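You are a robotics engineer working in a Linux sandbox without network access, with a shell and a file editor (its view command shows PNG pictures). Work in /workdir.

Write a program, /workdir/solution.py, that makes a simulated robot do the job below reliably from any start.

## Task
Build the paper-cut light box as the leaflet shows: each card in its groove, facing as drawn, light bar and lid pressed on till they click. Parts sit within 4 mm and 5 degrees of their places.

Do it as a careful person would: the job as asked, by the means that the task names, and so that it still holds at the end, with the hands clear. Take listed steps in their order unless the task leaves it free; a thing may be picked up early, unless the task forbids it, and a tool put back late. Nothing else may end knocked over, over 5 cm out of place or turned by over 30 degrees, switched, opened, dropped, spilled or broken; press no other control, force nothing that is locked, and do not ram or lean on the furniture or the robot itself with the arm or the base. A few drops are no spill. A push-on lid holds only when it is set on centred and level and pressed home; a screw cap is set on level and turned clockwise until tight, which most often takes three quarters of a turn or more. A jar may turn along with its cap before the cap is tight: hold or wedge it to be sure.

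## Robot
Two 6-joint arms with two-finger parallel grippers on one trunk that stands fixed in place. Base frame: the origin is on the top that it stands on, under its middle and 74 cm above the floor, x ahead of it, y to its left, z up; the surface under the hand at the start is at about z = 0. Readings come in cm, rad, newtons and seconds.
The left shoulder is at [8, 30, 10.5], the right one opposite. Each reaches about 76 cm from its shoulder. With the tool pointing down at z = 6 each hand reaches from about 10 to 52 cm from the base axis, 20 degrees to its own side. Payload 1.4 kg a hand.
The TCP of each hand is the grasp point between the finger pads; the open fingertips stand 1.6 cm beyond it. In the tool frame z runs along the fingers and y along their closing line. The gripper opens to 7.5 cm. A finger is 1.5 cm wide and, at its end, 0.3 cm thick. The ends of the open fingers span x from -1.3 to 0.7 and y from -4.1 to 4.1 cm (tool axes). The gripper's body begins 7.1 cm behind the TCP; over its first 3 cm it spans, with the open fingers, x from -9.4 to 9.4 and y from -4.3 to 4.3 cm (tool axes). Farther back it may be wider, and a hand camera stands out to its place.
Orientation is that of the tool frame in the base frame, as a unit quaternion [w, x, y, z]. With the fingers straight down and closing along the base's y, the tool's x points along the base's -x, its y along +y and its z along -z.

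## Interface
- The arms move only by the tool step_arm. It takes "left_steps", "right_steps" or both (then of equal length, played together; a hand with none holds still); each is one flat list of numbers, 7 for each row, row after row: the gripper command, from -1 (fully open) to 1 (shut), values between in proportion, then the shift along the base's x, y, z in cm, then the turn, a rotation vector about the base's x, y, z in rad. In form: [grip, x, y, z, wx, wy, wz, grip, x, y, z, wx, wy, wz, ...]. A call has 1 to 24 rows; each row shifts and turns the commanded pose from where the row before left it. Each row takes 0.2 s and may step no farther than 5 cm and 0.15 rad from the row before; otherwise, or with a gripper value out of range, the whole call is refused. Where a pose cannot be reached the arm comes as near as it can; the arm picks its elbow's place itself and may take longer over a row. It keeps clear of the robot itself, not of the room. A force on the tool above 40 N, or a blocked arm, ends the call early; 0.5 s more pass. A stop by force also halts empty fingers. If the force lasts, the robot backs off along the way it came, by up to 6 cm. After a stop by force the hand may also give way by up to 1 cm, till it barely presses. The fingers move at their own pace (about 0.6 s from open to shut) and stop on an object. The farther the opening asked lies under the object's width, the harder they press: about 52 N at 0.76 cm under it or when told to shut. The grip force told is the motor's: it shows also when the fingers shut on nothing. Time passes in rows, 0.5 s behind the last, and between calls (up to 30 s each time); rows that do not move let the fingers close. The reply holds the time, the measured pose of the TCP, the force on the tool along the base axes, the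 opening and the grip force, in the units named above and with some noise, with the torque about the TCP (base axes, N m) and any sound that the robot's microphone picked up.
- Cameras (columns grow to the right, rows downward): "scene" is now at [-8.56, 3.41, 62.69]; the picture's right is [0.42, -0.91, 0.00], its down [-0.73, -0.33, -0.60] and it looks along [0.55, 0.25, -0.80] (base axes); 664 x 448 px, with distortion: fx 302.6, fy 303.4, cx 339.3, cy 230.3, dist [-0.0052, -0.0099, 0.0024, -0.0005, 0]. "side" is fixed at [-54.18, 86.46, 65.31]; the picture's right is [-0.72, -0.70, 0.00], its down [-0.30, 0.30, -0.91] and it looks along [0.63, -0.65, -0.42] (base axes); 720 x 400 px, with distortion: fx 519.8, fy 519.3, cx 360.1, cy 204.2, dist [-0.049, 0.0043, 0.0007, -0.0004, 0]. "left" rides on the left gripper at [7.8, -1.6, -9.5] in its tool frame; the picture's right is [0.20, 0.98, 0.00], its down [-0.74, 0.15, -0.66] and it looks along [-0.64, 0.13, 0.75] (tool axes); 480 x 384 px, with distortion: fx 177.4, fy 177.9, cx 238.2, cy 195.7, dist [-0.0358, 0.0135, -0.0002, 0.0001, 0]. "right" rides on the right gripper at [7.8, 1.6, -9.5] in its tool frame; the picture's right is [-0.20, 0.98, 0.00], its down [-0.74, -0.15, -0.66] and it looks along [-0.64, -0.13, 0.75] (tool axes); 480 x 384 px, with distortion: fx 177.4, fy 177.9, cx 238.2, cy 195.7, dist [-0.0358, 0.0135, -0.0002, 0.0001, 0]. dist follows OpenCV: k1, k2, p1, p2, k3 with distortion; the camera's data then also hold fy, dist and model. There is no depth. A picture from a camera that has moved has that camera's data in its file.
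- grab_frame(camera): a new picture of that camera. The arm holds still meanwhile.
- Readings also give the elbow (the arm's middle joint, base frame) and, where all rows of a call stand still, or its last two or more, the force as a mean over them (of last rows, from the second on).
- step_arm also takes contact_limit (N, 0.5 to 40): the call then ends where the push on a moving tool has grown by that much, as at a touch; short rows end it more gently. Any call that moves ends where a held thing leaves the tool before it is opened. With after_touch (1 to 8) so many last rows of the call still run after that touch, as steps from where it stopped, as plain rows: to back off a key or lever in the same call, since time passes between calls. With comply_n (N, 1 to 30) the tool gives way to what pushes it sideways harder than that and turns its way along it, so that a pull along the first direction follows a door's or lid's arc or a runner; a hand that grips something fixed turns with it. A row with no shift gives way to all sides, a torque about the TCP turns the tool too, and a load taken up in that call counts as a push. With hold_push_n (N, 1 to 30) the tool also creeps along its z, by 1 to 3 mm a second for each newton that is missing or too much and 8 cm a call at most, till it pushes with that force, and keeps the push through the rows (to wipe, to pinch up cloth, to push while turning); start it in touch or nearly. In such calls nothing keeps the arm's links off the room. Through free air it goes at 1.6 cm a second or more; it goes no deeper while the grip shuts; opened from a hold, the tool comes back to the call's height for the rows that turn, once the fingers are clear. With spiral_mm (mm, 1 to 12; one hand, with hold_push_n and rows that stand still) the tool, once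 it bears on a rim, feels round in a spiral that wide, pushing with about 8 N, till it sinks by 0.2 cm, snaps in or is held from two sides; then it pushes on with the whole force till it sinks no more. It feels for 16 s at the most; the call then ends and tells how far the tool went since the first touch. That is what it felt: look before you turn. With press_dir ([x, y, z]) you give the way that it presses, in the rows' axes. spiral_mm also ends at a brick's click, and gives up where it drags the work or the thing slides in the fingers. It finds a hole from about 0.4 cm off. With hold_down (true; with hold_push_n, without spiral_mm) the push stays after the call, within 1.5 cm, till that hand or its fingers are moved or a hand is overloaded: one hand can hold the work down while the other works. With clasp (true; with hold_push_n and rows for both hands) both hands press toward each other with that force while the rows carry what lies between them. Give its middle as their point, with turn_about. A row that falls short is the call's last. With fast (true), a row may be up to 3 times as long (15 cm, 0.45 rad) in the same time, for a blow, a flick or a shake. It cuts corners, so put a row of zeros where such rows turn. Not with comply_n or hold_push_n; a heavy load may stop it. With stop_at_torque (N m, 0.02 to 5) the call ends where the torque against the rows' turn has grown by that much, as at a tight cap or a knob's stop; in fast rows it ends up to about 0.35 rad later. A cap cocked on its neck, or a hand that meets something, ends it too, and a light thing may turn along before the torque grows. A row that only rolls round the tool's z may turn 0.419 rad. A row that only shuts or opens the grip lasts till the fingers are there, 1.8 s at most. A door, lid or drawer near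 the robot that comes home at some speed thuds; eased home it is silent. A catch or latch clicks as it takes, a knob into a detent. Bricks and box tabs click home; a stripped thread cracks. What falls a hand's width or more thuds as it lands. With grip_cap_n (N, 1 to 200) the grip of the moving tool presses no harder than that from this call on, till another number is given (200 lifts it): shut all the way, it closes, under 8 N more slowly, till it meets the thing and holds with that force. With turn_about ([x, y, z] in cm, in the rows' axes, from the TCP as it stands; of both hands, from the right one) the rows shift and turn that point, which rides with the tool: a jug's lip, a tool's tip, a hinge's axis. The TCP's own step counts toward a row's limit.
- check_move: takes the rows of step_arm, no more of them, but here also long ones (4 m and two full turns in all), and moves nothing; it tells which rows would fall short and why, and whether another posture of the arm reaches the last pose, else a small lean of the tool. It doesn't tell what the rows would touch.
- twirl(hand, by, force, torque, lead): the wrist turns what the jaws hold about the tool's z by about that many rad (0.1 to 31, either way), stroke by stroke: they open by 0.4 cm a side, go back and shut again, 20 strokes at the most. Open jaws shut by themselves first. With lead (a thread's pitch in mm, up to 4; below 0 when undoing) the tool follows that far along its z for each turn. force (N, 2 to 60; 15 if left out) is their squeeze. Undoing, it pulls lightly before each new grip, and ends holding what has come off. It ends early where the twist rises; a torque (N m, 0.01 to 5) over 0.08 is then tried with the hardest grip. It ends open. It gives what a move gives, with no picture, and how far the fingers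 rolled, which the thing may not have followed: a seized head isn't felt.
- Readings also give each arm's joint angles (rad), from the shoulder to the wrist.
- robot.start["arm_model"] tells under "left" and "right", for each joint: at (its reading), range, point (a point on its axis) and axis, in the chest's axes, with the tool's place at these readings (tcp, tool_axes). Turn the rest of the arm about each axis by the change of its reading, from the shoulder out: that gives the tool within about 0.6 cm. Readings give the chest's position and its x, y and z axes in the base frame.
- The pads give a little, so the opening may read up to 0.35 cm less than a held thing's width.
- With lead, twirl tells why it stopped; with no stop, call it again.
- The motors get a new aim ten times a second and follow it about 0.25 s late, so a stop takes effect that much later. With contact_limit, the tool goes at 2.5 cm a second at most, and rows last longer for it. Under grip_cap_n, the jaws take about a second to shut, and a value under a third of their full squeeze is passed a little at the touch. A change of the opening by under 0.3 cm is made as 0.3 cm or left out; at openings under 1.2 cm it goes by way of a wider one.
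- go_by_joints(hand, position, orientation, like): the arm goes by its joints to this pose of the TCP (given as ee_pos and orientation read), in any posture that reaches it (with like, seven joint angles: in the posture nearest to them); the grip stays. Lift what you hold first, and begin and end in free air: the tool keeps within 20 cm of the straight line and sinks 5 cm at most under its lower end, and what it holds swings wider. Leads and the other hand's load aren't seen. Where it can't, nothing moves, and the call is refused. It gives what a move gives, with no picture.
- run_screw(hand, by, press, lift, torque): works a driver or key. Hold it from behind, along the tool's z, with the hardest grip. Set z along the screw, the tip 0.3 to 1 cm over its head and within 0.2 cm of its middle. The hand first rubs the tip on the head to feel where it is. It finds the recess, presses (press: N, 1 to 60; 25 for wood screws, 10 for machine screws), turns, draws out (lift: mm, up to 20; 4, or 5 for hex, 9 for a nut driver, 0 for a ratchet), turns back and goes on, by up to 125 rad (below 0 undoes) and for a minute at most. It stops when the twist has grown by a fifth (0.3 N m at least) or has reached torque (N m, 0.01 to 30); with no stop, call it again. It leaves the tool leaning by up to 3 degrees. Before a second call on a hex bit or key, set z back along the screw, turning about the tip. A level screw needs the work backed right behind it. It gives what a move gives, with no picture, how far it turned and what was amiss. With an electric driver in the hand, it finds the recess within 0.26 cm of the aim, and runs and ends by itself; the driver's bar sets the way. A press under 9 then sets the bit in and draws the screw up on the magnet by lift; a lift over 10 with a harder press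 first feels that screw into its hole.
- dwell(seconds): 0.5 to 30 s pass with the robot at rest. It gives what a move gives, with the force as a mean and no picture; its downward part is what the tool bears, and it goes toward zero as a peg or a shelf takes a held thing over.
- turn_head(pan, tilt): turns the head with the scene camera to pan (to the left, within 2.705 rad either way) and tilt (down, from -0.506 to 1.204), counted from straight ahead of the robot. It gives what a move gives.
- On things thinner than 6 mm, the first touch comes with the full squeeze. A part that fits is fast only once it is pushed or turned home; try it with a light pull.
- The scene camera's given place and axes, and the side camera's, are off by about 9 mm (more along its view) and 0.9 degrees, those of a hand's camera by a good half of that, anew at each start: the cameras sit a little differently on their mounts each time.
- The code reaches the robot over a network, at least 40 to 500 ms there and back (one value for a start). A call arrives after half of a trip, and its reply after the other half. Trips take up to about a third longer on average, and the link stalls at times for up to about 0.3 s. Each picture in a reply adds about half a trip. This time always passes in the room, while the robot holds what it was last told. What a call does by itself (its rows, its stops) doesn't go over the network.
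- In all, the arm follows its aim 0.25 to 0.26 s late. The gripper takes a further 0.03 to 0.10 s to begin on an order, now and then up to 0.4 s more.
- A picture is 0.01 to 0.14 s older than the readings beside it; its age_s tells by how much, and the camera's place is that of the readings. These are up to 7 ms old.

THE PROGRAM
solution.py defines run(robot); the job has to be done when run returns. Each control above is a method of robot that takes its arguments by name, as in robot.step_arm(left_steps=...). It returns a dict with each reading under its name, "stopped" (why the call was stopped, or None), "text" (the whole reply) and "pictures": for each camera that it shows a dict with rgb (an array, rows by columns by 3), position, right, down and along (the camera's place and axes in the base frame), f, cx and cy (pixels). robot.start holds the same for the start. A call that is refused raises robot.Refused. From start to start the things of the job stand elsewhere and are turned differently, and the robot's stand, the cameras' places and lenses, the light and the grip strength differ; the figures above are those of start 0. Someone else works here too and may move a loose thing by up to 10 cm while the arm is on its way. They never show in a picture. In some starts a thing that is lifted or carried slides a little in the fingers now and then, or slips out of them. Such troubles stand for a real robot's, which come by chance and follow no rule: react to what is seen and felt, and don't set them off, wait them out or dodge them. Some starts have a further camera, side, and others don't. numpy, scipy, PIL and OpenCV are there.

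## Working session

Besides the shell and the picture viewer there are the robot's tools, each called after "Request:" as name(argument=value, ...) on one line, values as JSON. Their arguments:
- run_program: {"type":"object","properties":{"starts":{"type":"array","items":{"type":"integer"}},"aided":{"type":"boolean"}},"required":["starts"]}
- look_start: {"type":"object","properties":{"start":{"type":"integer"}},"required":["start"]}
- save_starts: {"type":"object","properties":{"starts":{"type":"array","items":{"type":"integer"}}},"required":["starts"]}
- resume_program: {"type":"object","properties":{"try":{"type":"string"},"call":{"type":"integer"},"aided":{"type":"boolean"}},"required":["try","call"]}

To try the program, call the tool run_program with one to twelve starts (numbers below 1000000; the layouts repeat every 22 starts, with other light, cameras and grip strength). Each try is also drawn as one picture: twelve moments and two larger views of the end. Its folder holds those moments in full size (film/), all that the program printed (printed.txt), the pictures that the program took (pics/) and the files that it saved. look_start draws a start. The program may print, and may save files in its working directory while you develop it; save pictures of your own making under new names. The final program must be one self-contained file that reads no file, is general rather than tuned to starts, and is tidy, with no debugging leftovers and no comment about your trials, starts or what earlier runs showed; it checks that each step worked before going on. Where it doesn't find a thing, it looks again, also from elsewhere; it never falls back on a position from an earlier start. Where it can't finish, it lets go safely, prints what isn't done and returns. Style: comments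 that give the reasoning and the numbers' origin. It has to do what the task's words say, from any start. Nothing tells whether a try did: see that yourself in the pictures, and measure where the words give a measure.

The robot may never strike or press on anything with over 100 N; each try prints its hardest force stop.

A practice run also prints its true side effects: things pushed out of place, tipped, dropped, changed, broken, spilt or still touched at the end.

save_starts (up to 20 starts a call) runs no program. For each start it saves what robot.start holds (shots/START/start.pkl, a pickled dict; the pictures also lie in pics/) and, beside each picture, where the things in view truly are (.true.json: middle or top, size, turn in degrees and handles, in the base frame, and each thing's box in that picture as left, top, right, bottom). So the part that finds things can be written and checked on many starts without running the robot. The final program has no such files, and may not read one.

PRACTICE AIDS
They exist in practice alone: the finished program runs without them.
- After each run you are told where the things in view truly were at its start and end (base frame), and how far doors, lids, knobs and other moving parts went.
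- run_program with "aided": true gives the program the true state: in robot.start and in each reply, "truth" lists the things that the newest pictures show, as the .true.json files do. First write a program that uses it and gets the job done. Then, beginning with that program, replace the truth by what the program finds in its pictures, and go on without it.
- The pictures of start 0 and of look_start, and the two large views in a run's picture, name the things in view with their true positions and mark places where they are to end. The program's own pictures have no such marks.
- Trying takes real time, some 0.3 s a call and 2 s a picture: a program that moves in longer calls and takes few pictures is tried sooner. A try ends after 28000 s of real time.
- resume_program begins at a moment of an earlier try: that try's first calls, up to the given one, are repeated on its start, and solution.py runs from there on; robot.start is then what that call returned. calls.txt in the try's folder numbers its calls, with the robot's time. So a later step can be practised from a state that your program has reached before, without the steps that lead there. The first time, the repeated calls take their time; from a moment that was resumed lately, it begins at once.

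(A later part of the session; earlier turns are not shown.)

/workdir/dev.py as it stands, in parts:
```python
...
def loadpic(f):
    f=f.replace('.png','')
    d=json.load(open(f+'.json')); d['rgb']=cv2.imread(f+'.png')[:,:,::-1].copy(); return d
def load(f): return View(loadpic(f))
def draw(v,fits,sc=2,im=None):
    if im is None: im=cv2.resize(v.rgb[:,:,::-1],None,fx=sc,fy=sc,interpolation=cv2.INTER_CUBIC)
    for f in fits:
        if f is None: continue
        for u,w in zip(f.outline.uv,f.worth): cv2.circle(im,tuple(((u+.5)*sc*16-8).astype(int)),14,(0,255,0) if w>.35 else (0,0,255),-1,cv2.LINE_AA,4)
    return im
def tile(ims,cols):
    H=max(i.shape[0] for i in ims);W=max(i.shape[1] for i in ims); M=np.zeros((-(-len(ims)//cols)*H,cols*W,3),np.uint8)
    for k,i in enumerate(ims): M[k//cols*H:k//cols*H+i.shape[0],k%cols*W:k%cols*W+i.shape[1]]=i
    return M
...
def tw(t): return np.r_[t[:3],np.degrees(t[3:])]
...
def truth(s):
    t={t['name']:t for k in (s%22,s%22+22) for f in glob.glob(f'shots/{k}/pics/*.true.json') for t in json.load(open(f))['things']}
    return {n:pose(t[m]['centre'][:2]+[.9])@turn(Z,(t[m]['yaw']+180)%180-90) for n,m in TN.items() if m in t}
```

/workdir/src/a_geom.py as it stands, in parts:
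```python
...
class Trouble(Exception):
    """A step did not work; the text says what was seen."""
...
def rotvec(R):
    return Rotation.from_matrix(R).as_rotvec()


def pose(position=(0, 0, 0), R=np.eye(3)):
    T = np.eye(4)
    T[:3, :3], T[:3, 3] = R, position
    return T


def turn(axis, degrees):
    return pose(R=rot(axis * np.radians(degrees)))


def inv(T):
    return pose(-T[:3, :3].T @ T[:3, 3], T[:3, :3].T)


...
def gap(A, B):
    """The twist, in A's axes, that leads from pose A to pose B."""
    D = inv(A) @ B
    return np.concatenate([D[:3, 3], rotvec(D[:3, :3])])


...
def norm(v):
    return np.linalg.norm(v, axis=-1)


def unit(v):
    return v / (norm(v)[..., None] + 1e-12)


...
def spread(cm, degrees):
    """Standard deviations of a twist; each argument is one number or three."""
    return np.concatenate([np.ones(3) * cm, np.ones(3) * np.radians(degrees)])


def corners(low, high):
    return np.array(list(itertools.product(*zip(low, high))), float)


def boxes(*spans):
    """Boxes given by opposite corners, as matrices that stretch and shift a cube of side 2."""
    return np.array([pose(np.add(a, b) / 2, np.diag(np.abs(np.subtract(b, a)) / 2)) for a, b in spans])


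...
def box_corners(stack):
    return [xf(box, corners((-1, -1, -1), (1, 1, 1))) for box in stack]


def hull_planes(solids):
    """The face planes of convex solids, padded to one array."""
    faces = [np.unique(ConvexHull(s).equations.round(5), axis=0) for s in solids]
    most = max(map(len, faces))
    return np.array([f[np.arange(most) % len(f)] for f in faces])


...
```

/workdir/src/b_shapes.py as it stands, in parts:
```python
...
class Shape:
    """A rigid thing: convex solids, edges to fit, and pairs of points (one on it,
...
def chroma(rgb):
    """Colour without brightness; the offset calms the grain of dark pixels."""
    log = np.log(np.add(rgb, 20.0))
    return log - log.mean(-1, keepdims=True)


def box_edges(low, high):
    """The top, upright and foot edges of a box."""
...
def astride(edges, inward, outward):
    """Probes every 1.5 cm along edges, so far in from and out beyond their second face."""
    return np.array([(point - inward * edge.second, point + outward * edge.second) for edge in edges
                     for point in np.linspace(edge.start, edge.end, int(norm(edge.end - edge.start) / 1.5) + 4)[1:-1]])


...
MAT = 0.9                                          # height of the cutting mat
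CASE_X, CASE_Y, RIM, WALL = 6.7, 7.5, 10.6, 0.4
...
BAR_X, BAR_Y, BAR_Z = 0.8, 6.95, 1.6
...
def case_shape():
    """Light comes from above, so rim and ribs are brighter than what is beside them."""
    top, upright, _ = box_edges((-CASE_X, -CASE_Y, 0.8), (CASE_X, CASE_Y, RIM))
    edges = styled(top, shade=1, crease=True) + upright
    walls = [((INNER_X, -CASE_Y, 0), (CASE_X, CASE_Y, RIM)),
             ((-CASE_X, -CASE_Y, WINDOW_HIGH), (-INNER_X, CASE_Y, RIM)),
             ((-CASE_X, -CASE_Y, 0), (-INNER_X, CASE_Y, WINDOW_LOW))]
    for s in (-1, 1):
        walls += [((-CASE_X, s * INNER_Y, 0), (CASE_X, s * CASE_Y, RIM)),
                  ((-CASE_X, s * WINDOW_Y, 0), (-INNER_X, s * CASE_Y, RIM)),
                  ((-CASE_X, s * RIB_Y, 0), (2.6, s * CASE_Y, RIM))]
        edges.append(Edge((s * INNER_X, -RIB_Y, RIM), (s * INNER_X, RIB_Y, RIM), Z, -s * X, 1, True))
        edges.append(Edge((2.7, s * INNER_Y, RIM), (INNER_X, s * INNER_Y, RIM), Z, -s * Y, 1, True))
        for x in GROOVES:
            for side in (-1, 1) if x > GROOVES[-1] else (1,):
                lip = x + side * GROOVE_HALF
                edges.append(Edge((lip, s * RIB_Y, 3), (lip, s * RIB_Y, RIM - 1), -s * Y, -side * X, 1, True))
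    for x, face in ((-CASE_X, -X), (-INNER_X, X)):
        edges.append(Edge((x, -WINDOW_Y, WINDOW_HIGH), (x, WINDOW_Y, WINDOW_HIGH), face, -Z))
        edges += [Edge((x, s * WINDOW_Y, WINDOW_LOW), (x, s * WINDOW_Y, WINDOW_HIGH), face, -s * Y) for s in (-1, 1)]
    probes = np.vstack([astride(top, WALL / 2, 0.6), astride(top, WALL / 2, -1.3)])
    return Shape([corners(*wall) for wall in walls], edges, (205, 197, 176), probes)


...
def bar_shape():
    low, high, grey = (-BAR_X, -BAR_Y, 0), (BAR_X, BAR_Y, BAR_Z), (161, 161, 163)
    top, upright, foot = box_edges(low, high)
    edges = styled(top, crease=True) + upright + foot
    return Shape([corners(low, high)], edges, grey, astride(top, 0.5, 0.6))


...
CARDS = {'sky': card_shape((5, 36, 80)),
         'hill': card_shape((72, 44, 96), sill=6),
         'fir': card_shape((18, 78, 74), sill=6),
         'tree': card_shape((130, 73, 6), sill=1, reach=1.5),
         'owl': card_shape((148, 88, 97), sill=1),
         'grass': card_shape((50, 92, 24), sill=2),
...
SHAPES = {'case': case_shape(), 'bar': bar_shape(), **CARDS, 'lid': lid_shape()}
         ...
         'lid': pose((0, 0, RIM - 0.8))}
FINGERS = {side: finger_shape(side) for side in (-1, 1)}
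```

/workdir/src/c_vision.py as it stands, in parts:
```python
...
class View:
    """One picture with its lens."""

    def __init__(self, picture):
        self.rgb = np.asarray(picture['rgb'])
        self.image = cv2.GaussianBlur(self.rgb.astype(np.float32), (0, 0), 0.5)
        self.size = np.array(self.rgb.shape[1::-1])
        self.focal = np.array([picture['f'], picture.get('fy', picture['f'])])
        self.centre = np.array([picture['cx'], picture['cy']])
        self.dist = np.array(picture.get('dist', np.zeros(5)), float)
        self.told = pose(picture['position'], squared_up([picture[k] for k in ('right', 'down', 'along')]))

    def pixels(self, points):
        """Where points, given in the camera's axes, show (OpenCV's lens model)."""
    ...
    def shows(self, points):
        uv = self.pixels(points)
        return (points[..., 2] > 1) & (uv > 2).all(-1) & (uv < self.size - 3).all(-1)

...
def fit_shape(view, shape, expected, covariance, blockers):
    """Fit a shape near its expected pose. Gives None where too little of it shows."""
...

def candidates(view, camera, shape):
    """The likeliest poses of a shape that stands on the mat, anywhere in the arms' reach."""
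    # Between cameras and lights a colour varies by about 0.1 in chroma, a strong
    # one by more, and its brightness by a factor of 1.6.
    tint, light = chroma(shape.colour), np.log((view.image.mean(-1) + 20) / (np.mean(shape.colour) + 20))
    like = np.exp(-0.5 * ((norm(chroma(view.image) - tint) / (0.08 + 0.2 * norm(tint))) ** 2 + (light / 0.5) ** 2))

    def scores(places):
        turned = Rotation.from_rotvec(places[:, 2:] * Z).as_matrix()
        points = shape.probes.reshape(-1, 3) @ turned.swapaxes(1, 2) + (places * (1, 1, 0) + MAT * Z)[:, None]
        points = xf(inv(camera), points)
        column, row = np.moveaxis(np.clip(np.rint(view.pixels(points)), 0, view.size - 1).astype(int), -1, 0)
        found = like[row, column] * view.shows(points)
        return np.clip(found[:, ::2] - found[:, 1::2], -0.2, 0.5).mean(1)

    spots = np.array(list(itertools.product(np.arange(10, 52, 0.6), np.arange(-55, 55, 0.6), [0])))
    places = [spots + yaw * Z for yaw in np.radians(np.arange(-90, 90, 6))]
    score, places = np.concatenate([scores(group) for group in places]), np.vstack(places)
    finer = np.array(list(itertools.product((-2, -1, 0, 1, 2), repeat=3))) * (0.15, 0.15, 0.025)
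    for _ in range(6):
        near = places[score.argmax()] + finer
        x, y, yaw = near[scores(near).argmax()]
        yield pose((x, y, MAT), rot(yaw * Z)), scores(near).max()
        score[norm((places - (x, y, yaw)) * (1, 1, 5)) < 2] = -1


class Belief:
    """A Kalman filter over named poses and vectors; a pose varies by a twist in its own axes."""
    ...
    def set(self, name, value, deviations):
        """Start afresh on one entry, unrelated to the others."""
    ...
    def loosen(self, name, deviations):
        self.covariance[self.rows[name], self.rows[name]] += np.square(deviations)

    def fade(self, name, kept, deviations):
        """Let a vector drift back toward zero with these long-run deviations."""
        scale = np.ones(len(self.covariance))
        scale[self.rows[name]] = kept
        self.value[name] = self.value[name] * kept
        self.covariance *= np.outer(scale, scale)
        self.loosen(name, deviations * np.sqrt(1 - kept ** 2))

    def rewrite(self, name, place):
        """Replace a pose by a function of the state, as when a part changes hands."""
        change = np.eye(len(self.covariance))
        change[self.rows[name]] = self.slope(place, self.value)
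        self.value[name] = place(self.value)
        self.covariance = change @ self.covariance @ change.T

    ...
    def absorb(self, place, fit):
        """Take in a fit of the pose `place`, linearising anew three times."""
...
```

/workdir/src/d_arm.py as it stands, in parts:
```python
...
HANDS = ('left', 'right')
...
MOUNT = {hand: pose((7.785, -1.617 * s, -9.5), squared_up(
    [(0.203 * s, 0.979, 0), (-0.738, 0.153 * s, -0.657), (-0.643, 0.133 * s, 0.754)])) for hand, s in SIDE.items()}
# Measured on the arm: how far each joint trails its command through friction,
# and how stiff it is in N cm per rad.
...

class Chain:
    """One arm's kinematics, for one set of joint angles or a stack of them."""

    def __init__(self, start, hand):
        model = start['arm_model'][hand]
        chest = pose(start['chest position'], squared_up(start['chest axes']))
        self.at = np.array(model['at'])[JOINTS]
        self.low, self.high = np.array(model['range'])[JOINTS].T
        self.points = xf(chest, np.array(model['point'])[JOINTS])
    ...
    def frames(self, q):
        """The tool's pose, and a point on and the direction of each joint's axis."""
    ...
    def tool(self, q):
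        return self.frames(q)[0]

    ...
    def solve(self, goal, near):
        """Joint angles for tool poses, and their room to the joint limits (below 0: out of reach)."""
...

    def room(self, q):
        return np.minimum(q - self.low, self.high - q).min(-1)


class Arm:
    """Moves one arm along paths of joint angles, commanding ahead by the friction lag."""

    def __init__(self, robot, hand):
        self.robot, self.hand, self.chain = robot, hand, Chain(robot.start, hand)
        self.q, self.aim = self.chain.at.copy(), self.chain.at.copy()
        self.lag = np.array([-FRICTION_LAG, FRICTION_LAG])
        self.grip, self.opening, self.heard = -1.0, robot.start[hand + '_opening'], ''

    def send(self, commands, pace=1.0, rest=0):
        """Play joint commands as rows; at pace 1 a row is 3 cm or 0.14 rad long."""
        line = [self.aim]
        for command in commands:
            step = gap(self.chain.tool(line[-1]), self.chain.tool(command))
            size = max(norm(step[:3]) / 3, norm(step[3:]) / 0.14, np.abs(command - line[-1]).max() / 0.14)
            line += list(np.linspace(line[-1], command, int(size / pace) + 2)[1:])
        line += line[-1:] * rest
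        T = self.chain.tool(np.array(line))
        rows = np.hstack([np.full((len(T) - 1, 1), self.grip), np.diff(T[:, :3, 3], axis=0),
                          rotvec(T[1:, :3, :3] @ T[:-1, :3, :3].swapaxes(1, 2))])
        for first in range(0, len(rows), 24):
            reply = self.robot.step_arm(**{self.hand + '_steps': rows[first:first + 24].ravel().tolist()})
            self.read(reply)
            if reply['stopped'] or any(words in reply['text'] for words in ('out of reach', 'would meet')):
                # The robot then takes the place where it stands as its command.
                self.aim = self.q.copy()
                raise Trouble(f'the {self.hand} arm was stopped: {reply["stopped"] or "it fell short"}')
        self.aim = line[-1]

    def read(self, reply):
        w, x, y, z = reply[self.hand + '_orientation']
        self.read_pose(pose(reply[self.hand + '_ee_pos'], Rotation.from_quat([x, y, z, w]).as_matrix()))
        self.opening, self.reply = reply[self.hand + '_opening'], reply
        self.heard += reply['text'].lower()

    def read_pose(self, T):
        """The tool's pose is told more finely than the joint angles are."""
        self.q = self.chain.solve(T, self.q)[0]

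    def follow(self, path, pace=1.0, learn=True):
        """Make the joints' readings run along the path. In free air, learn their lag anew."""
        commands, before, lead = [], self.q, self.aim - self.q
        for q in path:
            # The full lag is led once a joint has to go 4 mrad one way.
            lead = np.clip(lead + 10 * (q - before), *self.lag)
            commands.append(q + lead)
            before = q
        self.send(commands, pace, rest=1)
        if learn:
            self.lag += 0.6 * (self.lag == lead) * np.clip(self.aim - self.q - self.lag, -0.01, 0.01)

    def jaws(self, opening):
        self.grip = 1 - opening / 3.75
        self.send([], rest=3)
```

```bash
cd /workdir && python - <<'E'
s=open('src/d_arm.py').read()
a=s.index('# Measured on the arm'); b=s.index('class Chain')
s=s[:a]+'''# Measured on the arms, per joint: how far it trails its command through friction,
# how far the link trails the reading through gear play, and N cm per rad.
FRICTION_LAG = np.array([7.5, 23, 20, 24, 19, 17]) * 1e-3
GEAR_PLAY = np.array([3.5, 1.2, 0.3, 0.6, 2.3, 0.8]) * 1e-3
STIFFNESS = np.array([8000, 8000, 8000, 1000, 1000, 1000])
LEVER = np.array([1, 1, 1, 15, 15, 15])             # weighs a turn by how far it moves a held part
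HAND_BODY = boxes(((-9.4, -4.3, -9.5), (0.7, 4.3, -6.2)),        # slide of the jaws
                  ((-7.6, -3.2, -21), (-1.2, 3.2, -9.5)),        # motors
                  ((-2, -2.4, -12), (8, 2.4, -9.6)),             # camera stalk
                  ((7.1, -3, -11.7), (9.9, 3, -8.9)))            # camera


'''+s[b:]
s=s.replace('''    def room(self, q):
        return np.minimum(q - self.low, self.high - q).min(-1)
''','''    def room(self, q):
        return np.minimum(q - self.low, self.high - q).min(-1)

    def links(self, q):
        """Boxes round the upper arm, the forearm with its raised elbow, and the wrist."""
        _, points, axes = self.frames(q)
        stack = np.zeros(q.shape[:-1] + (3, 4, 4))
        for i, (width, depth, raised) in enumerate(((4, 4, 0), (4.2, 6, 2.5), (3.5, 6, -1))):
            a, b = points[..., i + 1, :], points[..., i + 2, :]
            along, across = unit(b - a), axes[..., 1, :]
            up = np.cross(along, across)
            stack[..., i, :3, :] = np.stack([(b - a) / 2 + 3.5 * along, width * across, depth * up,
                                             (a + b) / 2 + raised * up], -1)
        stack[..., 3, 3] = 1
        return stack
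''')
a=s.index('class Arm:')
s=s[:a]+'''class Arm:
    """Moves one arm along paths of joint angles. `aim` is its command, `q` where it is."""

    def __init__(self, robot, hand):
        self.robot, self.hand, self.chain = robot, hand, Chain(robot.start, hand)
        self.q, self.aim = self.chain.at.copy(), self.chain.at.copy()
        self.bias = np.zeros(6)                     # command minus angle at rest
        self.grip, self.opening, self.heard = -1.0, robot.start[hand + '_opening'], ''

    def send(self, commands, pace=1.0, rest=0):
        """Play joint commands as rows; at pace 1 a row is at most 3 cm or 0.14 rad long."""
        line = [self.aim]
        for command in commands:
            step = gap(self.chain.tool(line[-1]), self.chain.tool(command))
            size = max(norm(step[:3]) / 3, norm(step[3:]) / 0.14, np.abs(command - line[-1]).max() / 0.14)
            line += list(np.linspace(line[-1], command, int(size / pace) + 2)[1:])
        line += line[-1:] * rest
        T = self.chain.tool(np.array(line))
        rows = np.hstack([np.full((len(T) - 1, 1), self.grip), np.diff(T[:, :3, 3], axis=0),
                          rotvec(T[1:, :3, :3] @ T[:-1, :3, :3].swapaxes(1, 2))])
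        for first in range(0, len(rows), 24):
            reply = self.robot.step_arm(**{self.hand + '_steps': rows[first:first + 24].ravel().tolist()})
            self.aim = line[:first + 25][-1]
            self.read(reply)
            if reply['stopped'] or any(words in reply['text'] for words in ('out of reach', 'would meet')):
                # The robot then takes the place where it stands as its command.
                self.aim = self.q.copy()
                raise Trouble(f'the {self.hand} arm was stopped: {reply["stopped"] or "it fell short"}')

    def read(self, reply):
        w, x, y, z = reply[self.hand + '_orientation']
        self.read_pose(pose(reply[self.hand + '_ee_pos'], Rotation.from_quat([x, y, z, w]).as_matrix()))
        self.opening, self.reply = reply[self.hand + '_opening'], reply
        self.heard += reply['text'].lower()

    def read_pose(self, T):
        """The tool's pose is told more finely than the joint angles are."""
        motors = self.chain.solve(T, self.q)[0]
        self.q = motors - GEAR_PLAY * np.clip((self.aim - motors) / FRICTION_LAG, -1, 1)

    def follow(self, path, pace=1.0):
        """Run along a path, with each command ahead by the joint's lag."""
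        commands, before, lead, lag = [], self.q, self.aim - self.q - self.bias, FRICTION_LAG + GEAR_PLAY
        for q in path:
            # The full lag is led once a joint has to go about 4 mrad one way.
            lead = np.clip(lead + 10 * (q - before), -lag, lag)
            commands.append(q + lead + self.bias)
            before = q
        self.send(commands, pace, rest=1)

    def settle(self, q):
        """Friction stops the hand 1 to 2 mm off. Rocking each command about its goal,
        from above the lag to below it, leaves about 0.4 mm."""
        sway = FRICTION_LAG * [1, 1, -1, 1, 1, 1]   # with these signs the joints' rocking partly cancels
        swings = [(-1) ** i * size * sway for i, size in enumerate(np.linspace(1.4, 0.7, 10))]
        self.send(q + self.bias + np.vstack([np.repeat(swings, 2, 0), np.zeros(6)]))
        self.bias += 0.6 * np.clip(q - self.q, -0.01, 0.01)

    def jaws(self, opening):
        self.grip = 1 - opening / 3.75
        self.send([], rest=3)


'''
open('src/d_arm.py','w').write(s)
s=open('src/c_vision.py').read()
s=s.replace("def candidates(view, camera, shape):","def candidates(view, camera, shape, known):")
s=s.replace('''anywhere in the arms' reach."""''','''anywhere in the arms'
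    reach, each with its score. What the known boxes cover is left out."""''')
s=s.replace('''(0.08 + 0.2 * norm(tint))) ** 2 + (light / 0.5) ** 2))
''','''(0.1 + 0.15 * norm(tint))) ** 2 + (light / 0.5) ** 2))
    for points in box_corners(inv(camera) @ known):
        if points[:, 2].min() > 1:
            cv2.fillConvexPoly(like, cv2.convexHull(np.rint(view.pixels(points)).astype(np.int32)), 0)
''')
s=s.replace('''    def __init__(self, picture):
        self.rgb = np.asarray(picture['rgb'])''','''    def __init__(self, picture, camera):
        self.camera, self.rgb = camera, np.asarray(picture['rgb'])''')
open('src/c_vision.py','w').write(s)
s=open('src/b_shapes.py').read()
s=s.replace("top, upright, _ = box_edges((-CASE_X","top, upright, foot = box_edges((-CASE_X")
s=s.replace('''    probes = np.vstack([astride(top, WALL / 2, 0.6), astride(top, WALL / 2, -1.3)])
    return Shape([corners(*wall) for wall in walls], edges, (205, 197, 176), probes)''','''    return Shape([corners(*wall) for wall in walls], edges, (150, 144, 128), astride(top + foot, 0.5, 0.9))''')
s=s.replace("Probes every 1.5 cm along edges","Eight probes along each edge").replace("np.linspace(edge.start, edge.end, int(norm(edge.end - edge.start) / 1.5) + 4)[1:-1]])","np.linspace(edge.start, edge.end, 17)[1::2]])")
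open('src/b_shapes.py','w').write(s)
s=open('dev.py').read()
s=s.replace("def load(f): return View(loadpic(f))","def load(f): return View(loadpic(f),f.replace('.png','').split('_')[-1])")
open('dev.py','w').write(s)
E
cat > src/e_scene.py <<'E'
# ---------------------------------------------------------- what stands where

DOWN = pose(R=np.diag([-1.0, 1, -1]))
ON_MAT = spread((1, 1, 0.02), (0.02, 0.02, 5))       # a resting thing can only slide and turn
DRIFT = np.full(6, 0.007)                           # joint error that changes with the posture


def hand_pose(position, yaw, tilt, lean=0):
    """Fingers down, leaned along their closing line, tilted away from the camera, then turned."""
    return pose(position) @ turn(Z, yaw) @ turn(X, lean) @ turn(Y, -tilt) @ DOWN


class Scene:
    """The belief about arms, cameras and parts. A part's pose is kept in the axes
    of what carries it: a hand, the case, or (None) the mat."""

    def __init__(self, robot):
        self.robot, self.belief, self.carrier = robot, Belief(), {}
        self.arms = {hand: Arm(robot, hand) for hand in HANDS}
        self.last_seen = {hand: arm.q for hand, arm in self.arms.items()}
        # The deviations follow the errors stated for this robot's readings and cameras.
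        self.belief.set('scene camera', np.eye(4), spread((0.5, 0.5, 1), 0.5))
        for hand in HANDS:
            self.belief.set(hand + ' camera', MOUNT[hand], spread((0.3, 0.3, 0.6), 0.4))
            self.belief.set(hand + ' foot', pose(self.arms[hand].chain.points[0]), spread(0.4, 0.9))
            self.belief.set(hand + ' joints', np.zeros(6), np.radians([0.9, 1, 1, 3, 1.4, 2.2]))
            self.belief.set(hand + ' drift', np.zeros(6), DRIFT)
            self.measure_fingers(View(robot.start['pictures'][hand], hand))

    # Places as functions of the filter's state.

    def foot(self, hand, state):
        """What corrects an arm's readings: a pose before its chain, and joint offsets."""
        return (state[hand + ' foot'] @ pose(-self.arms[hand].chain.points[0]),
                state[hand + ' joints'] + state[hand + ' drift'])

    def place(self, name, state=None):
        state = state or self.belief.value
        if name in HANDS:
            foot, offsets = self.foot(name, state)
            return foot @ self.arms[name].chain.tool(self.arms[name].q + offsets)
        return self.place(self.carrier[name], state) @ state[name] if self.carrier[name] else state[name]

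    def relative(self, name, to, state=None):
        return inv(self.place(to, state)) @ self.place(name, state)

    def eye(self, view, state=None):
        state = state or self.belief.value
        return (self.place(view.camera, state) if view.camera in HANDS else view.told) @ state[view.camera + ' camera']

    def joints_for(self, hand, tools, near=None):
        """The readings at which the tool truly is at these poses, and their room to the limits."""
        arm, (foot, offsets) = self.arms[hand], self.foot(hand, self.belief.value)
        q, room = arm.chain.solve(inv(foot) @ tools, (arm.q if near is None else near) + offsets)
        return q - offsets, np.minimum(room + 0.03, arm.chain.room(q - offsets))

    def hand_over(self, name, carrier):
        self.belief.rewrite(name, lambda state: self.relative(name, carrier, state) if carrier
                            else self.place(name, state))
        self.carrier[name] = carrier

    def arm_boxes(self, hand):
        foot, offsets = self.foot(hand, self.belief.value)
        return foot @ self.arms[hand].chain.links(self.arms[hand].q + offsets)

    # Looking.

    def picture(self, camera):
        view = View(self.robot.grab_frame(camera=camera)['pictures'][camera], camera)
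        if camera in HANDS:
            self.arms[camera].read_pose(view.told @ inv(MOUNT[camera]))
        for hand, arm in self.arms.items():
            # The drift renews itself over about 2 rad of travel, and a little with any move.
            travel, self.last_seen[hand] = norm(arm.q - self.last_seen[hand]), arm.q
            self.belief.fade(hand + ' drift', np.exp(-travel / 2 - min(travel, 0.01)), DRIFT)
        return view

    def measure_fingers(self, view):
        """The fingers' outlines show how a hand's camera sits on it."""
        for side, finger in FINGERS.items():
            def seen(state):
                return inv(state[view.camera + ' camera']) @ pose(side * self.arms[view.camera].opening / 2 * Y)
            fit = fit_shape(view, finger, seen(self.belief.value), self.belief.doubt(seen), [])
            if fit and fit.support > 0.6:
                self.belief.absorb(seen, fit)

    def blockers(self, view, name):
        """All that may hide a part, in the camera's axes, with how much to grow it."""
        found = [(self.place(other), SHAPES[other].planes, 0.08) for other in self.carrier if other != name]
        for hand, arm in self.arms.items():
            own = hand == view.camera
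            found += [(self.place(hand) @ pose(side * arm.opening / 2 * Y), finger.planes, 0.12 if own else 0.3)
                      for side, finger in FINGERS.items()]
            found.append((self.place(hand), hull_planes(box_corners(HAND_BODY[:2 if own else 4])), 0.2))
            if not own:
                found.append((np.eye(4), hull_planes(box_corners(self.arm_boxes(hand))), 0))
        return [(inv(self.eye(view)) @ T, planes, grown) for T, planes, grown in found]

    def measure(self, view, name):
        """Fit a part in a picture and take that in. Tells whether it was seen."""
        def seen(state):
            return inv(self.eye(view, state)) @ self.place(name, state)

        expected, doubt, blockers = seen(self.belief.value), self.belief.doubt(seen), self.blockers(view, name)
        fit = fit_shape(view, SHAPES[name], expected, doubt, blockers)
        if fit is None:
            return False
        # The part may have been nudged or have slid in the fingers: that is
        # believed where a freer fit finds clearly more of its edges.
        slide = spread(0.6, 4) if self.carrier[name] else spread((0.7, 0.7, 0.1), (1, 1, 4))
        freer = fit_shape(view, SHAPES[name], expected, doubt + np.diag(slide ** 2), blockers)
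        moved = freer is not None and freer.support > max(fit.support + 0.15, 0.5)
        if moved:
            fit = freer
            self.belief.loosen(name, slide)
        trace('fit', view, name, fit, expected, moved)
        if fit.support > 0.45:
            self.belief.absorb(seen, fit)
        return fit.support > 0.45

    def look(self, camera, *names):
        view = self.picture(camera)
        return {name for name in names if self.measure(view, name)}

    def search(self, view, name):
        """Look for a part all over a picture, without regard to where it was."""
        shape, eye, best = SHAPES[name], self.eye(view), (0, None)
        self.carrier.pop(name, None)
        alike = [self.place(other) @ SHAPES[other].boxes for other in self.carrier
                 if other == 'case' or norm(chroma(SHAPES[other].colour) - chroma(shape.colour)) < 0.25]
        known = np.vstack(alike + [self.arm_boxes(hand) for hand in HANDS if hand != view.camera])
        loose = ON_MAT / 2 + (spread((0, 0, 0.03), (0.2, 2.5, 0)) if name in CARDS else 0)
        blockers = self.blockers(view, name)
        for T, score in candidates(view, eye, shape, known):
            doubt = self.belief.doubt(lambda state: inv(self.eye(view, state)) @ T) + np.diag(loose ** 2)
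            fit = fit_shape(view, shape, inv(eye) @ T, doubt, blockers)
            trace('candidate', name, T, score, fit)
            if fit and fit.support > 0.5 and score > (0.15 if name == 'case' else 0.33):
                best = max(best, (score + fit.support, T), key=lambda pair: pair[0])
        if best[1] is not None:
            self.belief.set(name, best[1], loose)
            self.carrier[name] = None
            self.measure(view, name)
        return name in self.carrier


E
cat >> dev.py <<'E'
class Fake:
    def __init__(s,n): s.start=pickle.load(open(f'shots/{n}/start.pkl','rb'))
def wire(im,v,M,stack,sc,col=(0,255,255)):
    for P in box_corners(M@stack):
        for i in range(8):
            for k in(1,2,4):
                if not i&k:
                    L=np.linspace(P[i],P[i|k],9); L=L[L[:,2]>1]
                    if len(L)>1: cv2.polylines(im,[np.rint((v.pixels(L)+.5)*sc*16-8).astype(np.int32)],False,col,1,cv2.LINE_AA,4)
    return im
def trace(*a): pass
E
cat > t13.py <<'E'
exec(open('dev.py').read())
def trace(k,*a):
    if k=='candidate':
        n,T,sc,f=a; out.append('%.2f/%.2f%s'%(sc,f.support if f else 0,'*' if norm(gap(T,tr[n])*[1,1,1,5,5,5])<2.5 else '(%d,%d)'%tuple(T[:2,3])))
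    else: fits.append(a[2])
ims=[]
for s in map(int,sys.argv[1:]):
    tr=truth(s); S=Scene(Fake(s)); v=View(S.robot.start['pictures']['scene'],'scene'); fits=[]
    for n in 'case lid sky hill fir tree owl grass mount bar'.split():
        t=time.time(); out=[]; ok=S.search(v,n)
        print(s,n,'%.0fs'%(time.time()-t),' '.join(out[:4]),tw(gap(inv(tr['case'])@tr[n],S.relative(n,'case'))).round(1) if ok else 'NO')
    im=draw(v,fits,2)
    for h in HANDS: wire(im,v,inv(S.eye(v)),np.vstack([S.arm_boxes(h),S.place(h)@HAND_BODY]),2)
    ims.append(im[:800,250:1200])
cv2.imwrite('v/a.png',tile(ims,2))
E
python t13.py 2 5 7 20
```

```text
2 case 8s 0.33/0.63* 0.23/0.34(21,6) 0.23/0.43(25,5) 0.21/0.70* [0. 0. 0. 0. 0. 0.]
2 lid 3s 0.50/0.81* 0.31/0.58(42,-11) 0.32/0.60(40,-11) 0.25/0.41(43,-12) [ 0.1 -0.1  0.  -0.  -0.  -0.1]
2 sky 2s 0.43/0.67* 0.22/0.36(39,26) 0.23/0.69(39,28) 0.22/0.25(32,24) [ 0.2 -0.1 -0.  -0.  -2.2 -0.2]
2 hill 3s 0.50/0.75* 0.30/0.72(25,-14) 0.28/0.75* 0.24/0.35* [ 0.  -0.1  0.  -0.   1.3  0.1]
2 fir 3s 0.45/0.62* 0.22/0.68(38,26) 0.23/0.64(30,-13) 0.27/0.69(30,-14) [ 0.2 -0.1  0.  -0.1  0.3 -0.2]
2 tree 3s 0.40/0.73* 0.21/0.71(25,26) 0.20/0.22(18,23) 0.20/0.25(19,25) [-0.1 -0.1 -0.   0.   0.4 -0.7]
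2 owl 3s 0.47/0.71* 0.29/0.70(20,-14) 0.25/0.36(51,-12) 0.28/0.36(50,-6) [ 0.4 -0.1  0.   0.  -3.1 -0.3]
2 grass 3s 0.46/0.65* 0.27/0.64(35,28) 0.23/0.31(34,25) 0.20/0.24(28,23) [-0.2 -0.1 -0.   0.   2.2  0. ]
2 mount 3s 0.43/0.76* 0.31/0.55(25,6) 0.29/0.17(22,5) 0.27/0.16(24,6) [ 0.4  0.1  0.   0.  -2.5  0.3]
2 bar 4s 0.37/0.66* 0.33/0.55(49,-8) 0.29/0.59(17,23) 0.28/0.58(49,0) [-0.1  0.2  0.  -0.   0.  -0.7]
5 case 8s 0.30/0.73* 0.24/0.35(24,12) 0.23/0.32(32,14) 0.22/0.39(19,13) [0. 0. 0. 0. 0. 0.]
5 lid 3s 0.48/0.83* 0.27/0.45(42,-4) 0.25/0.59(36,-3) 0.27/0.38(29,-29) [ 0.  -0.1  0.  -0.  -0.  -0.3]
5 sky 3s 0.29/0.72* 0.27/0.49* 0.24/0.49(35,30) 0.23/0.40* NO
5 hill 3s 0.50/0.77* 0.31/0.37* 0.29/0.69* 0.23/0.33(25,-6) [-0.  -0.1  0.  -0.   1.5 -0.3]
5 fir 3s 0.40/0.75* 0.26/0.74* 0.22/0.35* 0.19/0.45(28,-1) [-0.  -0.  -0.  -0.   1.1 -0.3]
5 tree 3s 0.19/0.73* 0.17/0.28(15,28) 0.19/0.29(22,23) 0.17/0.24(25,24) NO
5 owl 3s 0.47/0.73* 0.30/0.34(49,4) 0.24/0.27(49,-2) 0.26/0.72* [ 0.1 -0.1  0.   0.  -1.8 -0.2]
5 grass 3s 0.27/0.65* 0.20/0.32(26,30) 0.19/0.20(25,27) 0.19/0.39* NO
5 mount 3s 0.42/0.47(24,11) 0.29/0.31(21,11) 0.30/0.49(18,11) 0.31/0.24(50,-36) NO
5 bar 4s 0.41/0.64(49,-41) 0.34/0.54(48,1) 0.35/0.45(50,36) 0.31/0.53(46,37) [ 21.5 -74.5   0.   -0.   -0.   14. ]
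7 case 8s 0.35/0.70* 0.24/0.39(19,8) 0.22/0.35(25,7) 0.22/0.22(22,8) [0. 0. 0. 0. 0. 0.]
7 lid 4s 0.50/0.75* 0.30/0.50* 0.27/0.48(35,-9) 0.26/0.46(26,-34) [-0.  -0.1  0.  -0.  -0.  -0. ]
7 sky 3s 0.43/0.63* 0.22/0.64* 0.21/0.21(29,25) 0.21/0.32(33,29) [ 0.1 -0.1 -0.  -0.1 -2.2 -0.9]
7 hill 3s 0.50/0.72* 0.30/0.29* 0.29/0.72(19,-11) 0.24/0.26* [-0.1 -0.   0.  -0.   2.3 -0.1]
7 fir 3s 0.45/0.61* 0.25/0.72* 0.22/0.61(24,-11) 0.20/0.23(20,-8) [ 0.  -0.  -0.  -0.   0.6  0. ]
7 tree 3s 0.27/0.62* 0.21/0.30* 0.19/0.28(17,27) 0.20/0.33(19,29) NO
7 owl 3s 0.49/0.65* 0.30/0.33(48,-4) 0.26/0.31(48,-10) 0.26/0.48* [ 0.3 -0.1  0.   0.  -3.2 -0.3]
7 grass 3s 0.46/0.59* 0.25/0.59* 0.21/0.28(33,27) 0.22/0.27(28,28) [ 0.1  0.  -0.   0.   0.6 -0. ]
7 mount 3s 0.33/0.35(23,6) 0.31/0.29(22,9) 0.29/0.64* 0.28/0.14(20,7) NO
7 bar 4s 0.40/0.74* 0.34/0.51(46,-6) 0.30/0.25(43,8) 0.28/0.51(47,3) [ 0.   0.   0.  -0.  -0.  -0.5]
20 case 8s 0.31/0.73* 0.25/0.36(24,13) 0.24/0.40(25,13) 0.23/0.38(21,14) [0. 0. 0. 0. 0. 0.]
20 lid 4s 0.47/0.77* 0.34/0.76(42,-9) 0.31/0.49(39,-7) 0.31/0.35(29,-27) [ 0.1  0.   0.  -0.  -0.   0.8]
20 sky 3s 0.32/0.68* 0.25/0.42* 0.23/0.40(35,34) 0.22/0.44(36,36) NO
20 hill 3s 0.50/0.74* 0.29/0.31(25,-6) 0.29/0.63* 0.24/0.31(21,-6) [ 0.1 -0.  -0.  -0.   1.  -0.1]
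20 fir 3s 0.40/0.67* 0.24/0.34(30,-6) 0.22/0.31(28,-5) 0.18/0.30(26,-6) [ 0.1 -0.  -0.  -0.   0.3 -0.3]
20 tree 3s 0.21/0.61* 0.20/0.46(20,34) 0.18/0.41(18,33) 0.20/0.48* NO
20 owl 3s 0.49/0.67* 0.28/0.45(24,-29) 0.28/0.35(49,1) 0.28/0.36(19,-6) [ 0.3 -0.   0.   0.  -3.1 -0.2]
20 grass 3s 0.29/0.58* 0.20/0.31(35,33) 0.19/0.36(30,34) 0.19/0.24(26,29) NO
20 mount 3s 0.29/0.45(24,15) 0.28/0.27(21,28) 0.25/0.59* 0.24/0.31(46,37) NO
20 bar 4s 0.35/0.57(48,-41) 0.32/0.63(48,-1) 0.30/0.30(38,41) 0.25/0.37(50,-42) [ 25.5 -77.9   0.   -0.    0.   -2.1]
```

View /workdir/v/a.png

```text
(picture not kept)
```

```bash
cd /workdir && python - <<'E'
s=open('src/c_vision.py').read()
s=s.replace(".astype(np.int32)), 0)",".astype(np.int32)), -1)")
s=s.replace('''        found = like[row, column] * view.shows(points)
        return np.clip(found[:, ::2] - found[:, 1::2], -0.2, 0.5).mean(1)
''','''        found = np.where(view.shows(points), like[row, column], -1)
        on, off = found[:, ::2], found[:, 1::2]
        visible = (on >= 0) & (off >= 0)
        return (np.clip(2 * (on - off), -0.4, 1) * visible).mean(1) / np.maximum(visible.mean(1), 0.7)
''')
open('src/c_vision.py','w').write(s)
s=open('src/d_arm.py').read()
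s=s.replace("((4, 4, 0), (4.2, 6, 2.5), (3.5, 6, -1))","((3.2, 3.2, 0), (3.8, 5.8, 2.5), (3.5, 6, -1))")
open('src/d_arm.py','w').write(s)
s=open('src/b_shapes.py').read()
s=s.replace('''    return Shape([corners(low, high)], edges, grey, astride(top, 0.5, 0.6))''','''    dot = [((0, y, BAR_Z), (0, 0, BAR_Z)) for y in (-4, -3, -2, -1.2, 1.2, 2, 3, 4)]      # its black button
    probes = np.vstack([astride(top[:2], 0.6, 1.2), astride(top[2:], 0.6, 1.0)[1::2], dot])
    return Shape([corners(low, high)], edges, grey, probes)''')
s=s.replace('''FINGERS = {side''','''# The leaflets lean back at 36 degrees from just behind the mat, which ends 24 cm behind the case's middle.
LEAFLETS = pose((24, 0, -MAT)) @ turn(Y, 36) @ boxes(((0, -100, 0), (2, 30, 33)))
FINGERS = {side''')
open('src/b_shapes.py','w').write(s)
s=open('src/e_scene.py').read()
s=s.replace('''        known = np.vstack(alike +''','''        if name != 'case':
            alike.append(self.place('case') @ LEAFLETS)
        known = np.vstack(alike +''').replace("score > (0.15 if name == 'case' else 0.33)","score > (0.4 if name == 'case' else 0.7)")
open('src/e_scene.py','w').write(s)
s=open('src/c_vision.py').read()
s=s.replace('''        if points[:, 2].min() > 1:
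            cv2.fillConvexPoly''','''        points = np.linspace(points[:, None], points, 12).reshape(-1, 3)
        points = points[np.abs(points[:, :2]).max(1) < 1.6 * points[:, 2]]
        if len(points):
            cv2.fillConvexPoly''')
open('src/c_vision.py','w').write(s)
E
(python t13.py 0 2 5 7 > /tmp/a.txt & python t13.py 20 11 12 13 > /tmp/b.txt; wait); cat /tmp/a.txt /tmp/b.txt | grep -E "mount|bar|tree|NO|case"
```

```text
0 case 9s 0.62/0.72* 0.48/0.43(24,13) 0.43/0.38(21,14) 0.43/0.33(31,13) [0. 0. 0. 0. 0. 0.]
0 tree 3s 0.61/0.70* 0.60/0.57(20,34) 0.54/0.41(18,33) 0.52/0.23(16,27) NO
0 mount 3s 0.71/0.55* 0.63/0.39(29,33) 0.66/0.47* 0.58/0.42(24,33) [ 0.2  0.1  0.   0.1 -1.3  2.4]
0 bar 3s 0.52/0.53(17,25) 0.55/0.32* 0.49/0.59* 0.46/0.41(33,-6) NO
2 case 10s 0.67/0.63* 0.46/0.34(21,6) 0.45/0.43(25,5) 0.42/0.70* [0. 0. 0. 0. 0. 0.]
2 tree 3s 0.97/0.71* 0.62/0.55* 0.57/0.23(19,25) 0.57/0.63* [-0.1 -0.1 -0.   0.   0.5 -0.8]
2 mount 3s 0.88/0.76* 0.59/0.42(14,23) 0.53/0.60(22,-51) 0.55/0.58(22,-51) [ 0.4  0.1  0.  -0.  -2.5  0.2]
2 bar 4s 1.00/0.61* 0.71/0.54(16,29) 0.66/0.52(18,30) 0.64/0.46(18,17) [-0.1  0.1 -0.  -0.   0.  -1.2]
5 case 8s 0.60/0.73* 0.47/0.35(24,12) 0.45/0.32(32,14) 0.43/0.22(27,-29) [0. 0. 0. 0. 0. 0.]
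5 tree 3s 0.55/0.53(19,33) 0.59/0.74* 0.51/0.55* 0.48/0.38(18,32) NO
5 mount 3s 0.68/0.59* 0.59/0.22(20,28) 0.58/0.16(12,-20) 0.54/0.30(28,10) NO
5 bar 3s 0.68/0.58(32,37) 0.60/0.27(27,27) 0.60/0.50(32,36) 0.58/0.31(28,30) NO
7 case 9s 0.70/0.70* 0.48/0.39(19,8) 0.44/0.35(25,7) 0.45/0.22(22,8) [0. 0. 0. 0. 0. 0.]
7 tree 3s 0.81/0.60* 0.57/0.28(17,27) 0.56/0.30* 0.57/0.30(19,29) [0.  0.2 0.  0.  1.1 1.2]
7 mount 3s 0.89/0.70* 0.64/0.31(23,29) 0.64/0.22(21,27) 0.57/0.25(22,28) [ 0.8  0.2  0.   0.1 -4.   0.9]
7 bar 4s 0.83/0.73* 0.65/0.43(38,10) 0.56/0.25(41,9) 0.54/0.66(39,15) [ 0.   0.  -0.  -0.  -0.  -0.9]
20 case 9s 0.63/0.73* 0.49/0.36(24,13) 0.47/0.40(25,13) 0.45/0.38(21,14) [0. 0. 0. 0. 0. 0.]
20 tree 3s 0.65/0.63* 0.57/0.46(20,34) 0.53/0.41(19,33) 0.58/0.56* NO
20 mount 3s 0.77/0.58* 0.68/0.25(21,29) 0.61/0.42(26,35) 0.64/0.38(29,33) [ 0.5  0.2 -0.   0.  -2.5  0.4]
20 bar 4s 0.62/0.31(37,-44) 0.57/0.39* 0.51/0.45(19,26) 0.45/0.33(18,32) NO
11 case 9s 0.67/0.72* 0.46/0.40(19,12) 0.40/0.38(21,11) 0.42/0.37(24,11) [0. 0. 0. 0. 0. 0.]
11 tree 3s 0.65/0.67* 0.54/0.33(17,32) 0.51/0.28(15,30) 0.54/0.55* NO
11 mount 3s 0.76/0.57* 0.60/0.40* 0.62/0.26(19,28) 0.57/0.28(21,30) [ 0.4  0.1  0.   0.  -2.7  0.8]
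11 bar 4s 0.55/0.69* 0.50/0.46(16,-55) 0.51/0.32(37,42) 0.49/0.59(15,-51) NO
12 case 9s 0.64/0.76* 0.44/0.35(24,12) 0.44/0.30(33,14) 0.42/0.23(24,13) [0. 0. 0. 0. 0. 0.]
12 tree 3s 0.65/0.65* 0.54/0.39(19,33) 0.53/0.34(17,32) 0.52/0.29(16,29) NO
12 mount 3s 0.75/0.58* 0.68/0.49* 0.65/0.39(30,33) 0.62/0.26(21,29) [ 0.5  0.   0.  -0.1 -2.2 -0.7]
12 bar 4s 0.80/0.61* 0.65/0.34* 0.59/0.30(17,21) 0.55/0.31(17,23) [ 0.  -0.   0.  -0.  -0.  -0.6]
13 case 9s 0.67/0.68* 0.50/0.39(24,12) 0.44/0.37(20,12) 0.45/0.34(25,11) [0. 0. 0. 0. 0. 0.]
13 tree 3s 0.62/0.70* 0.57/0.60* 0.51/0.29(17,30) 0.54/0.34(19,32) NO
13 mount 3s 0.77/0.65* 0.59/0.27(23,32) 0.62/0.37* 0.55/0.23(21,30) [ 1.5  0.5  0.  -0.  -8.  -0.5]
13 bar 3s 0.65/0.63* 0.58/0.60(44,-7) 0.49/0.11(38,12) 0.59/0.36(44,41) NO
```

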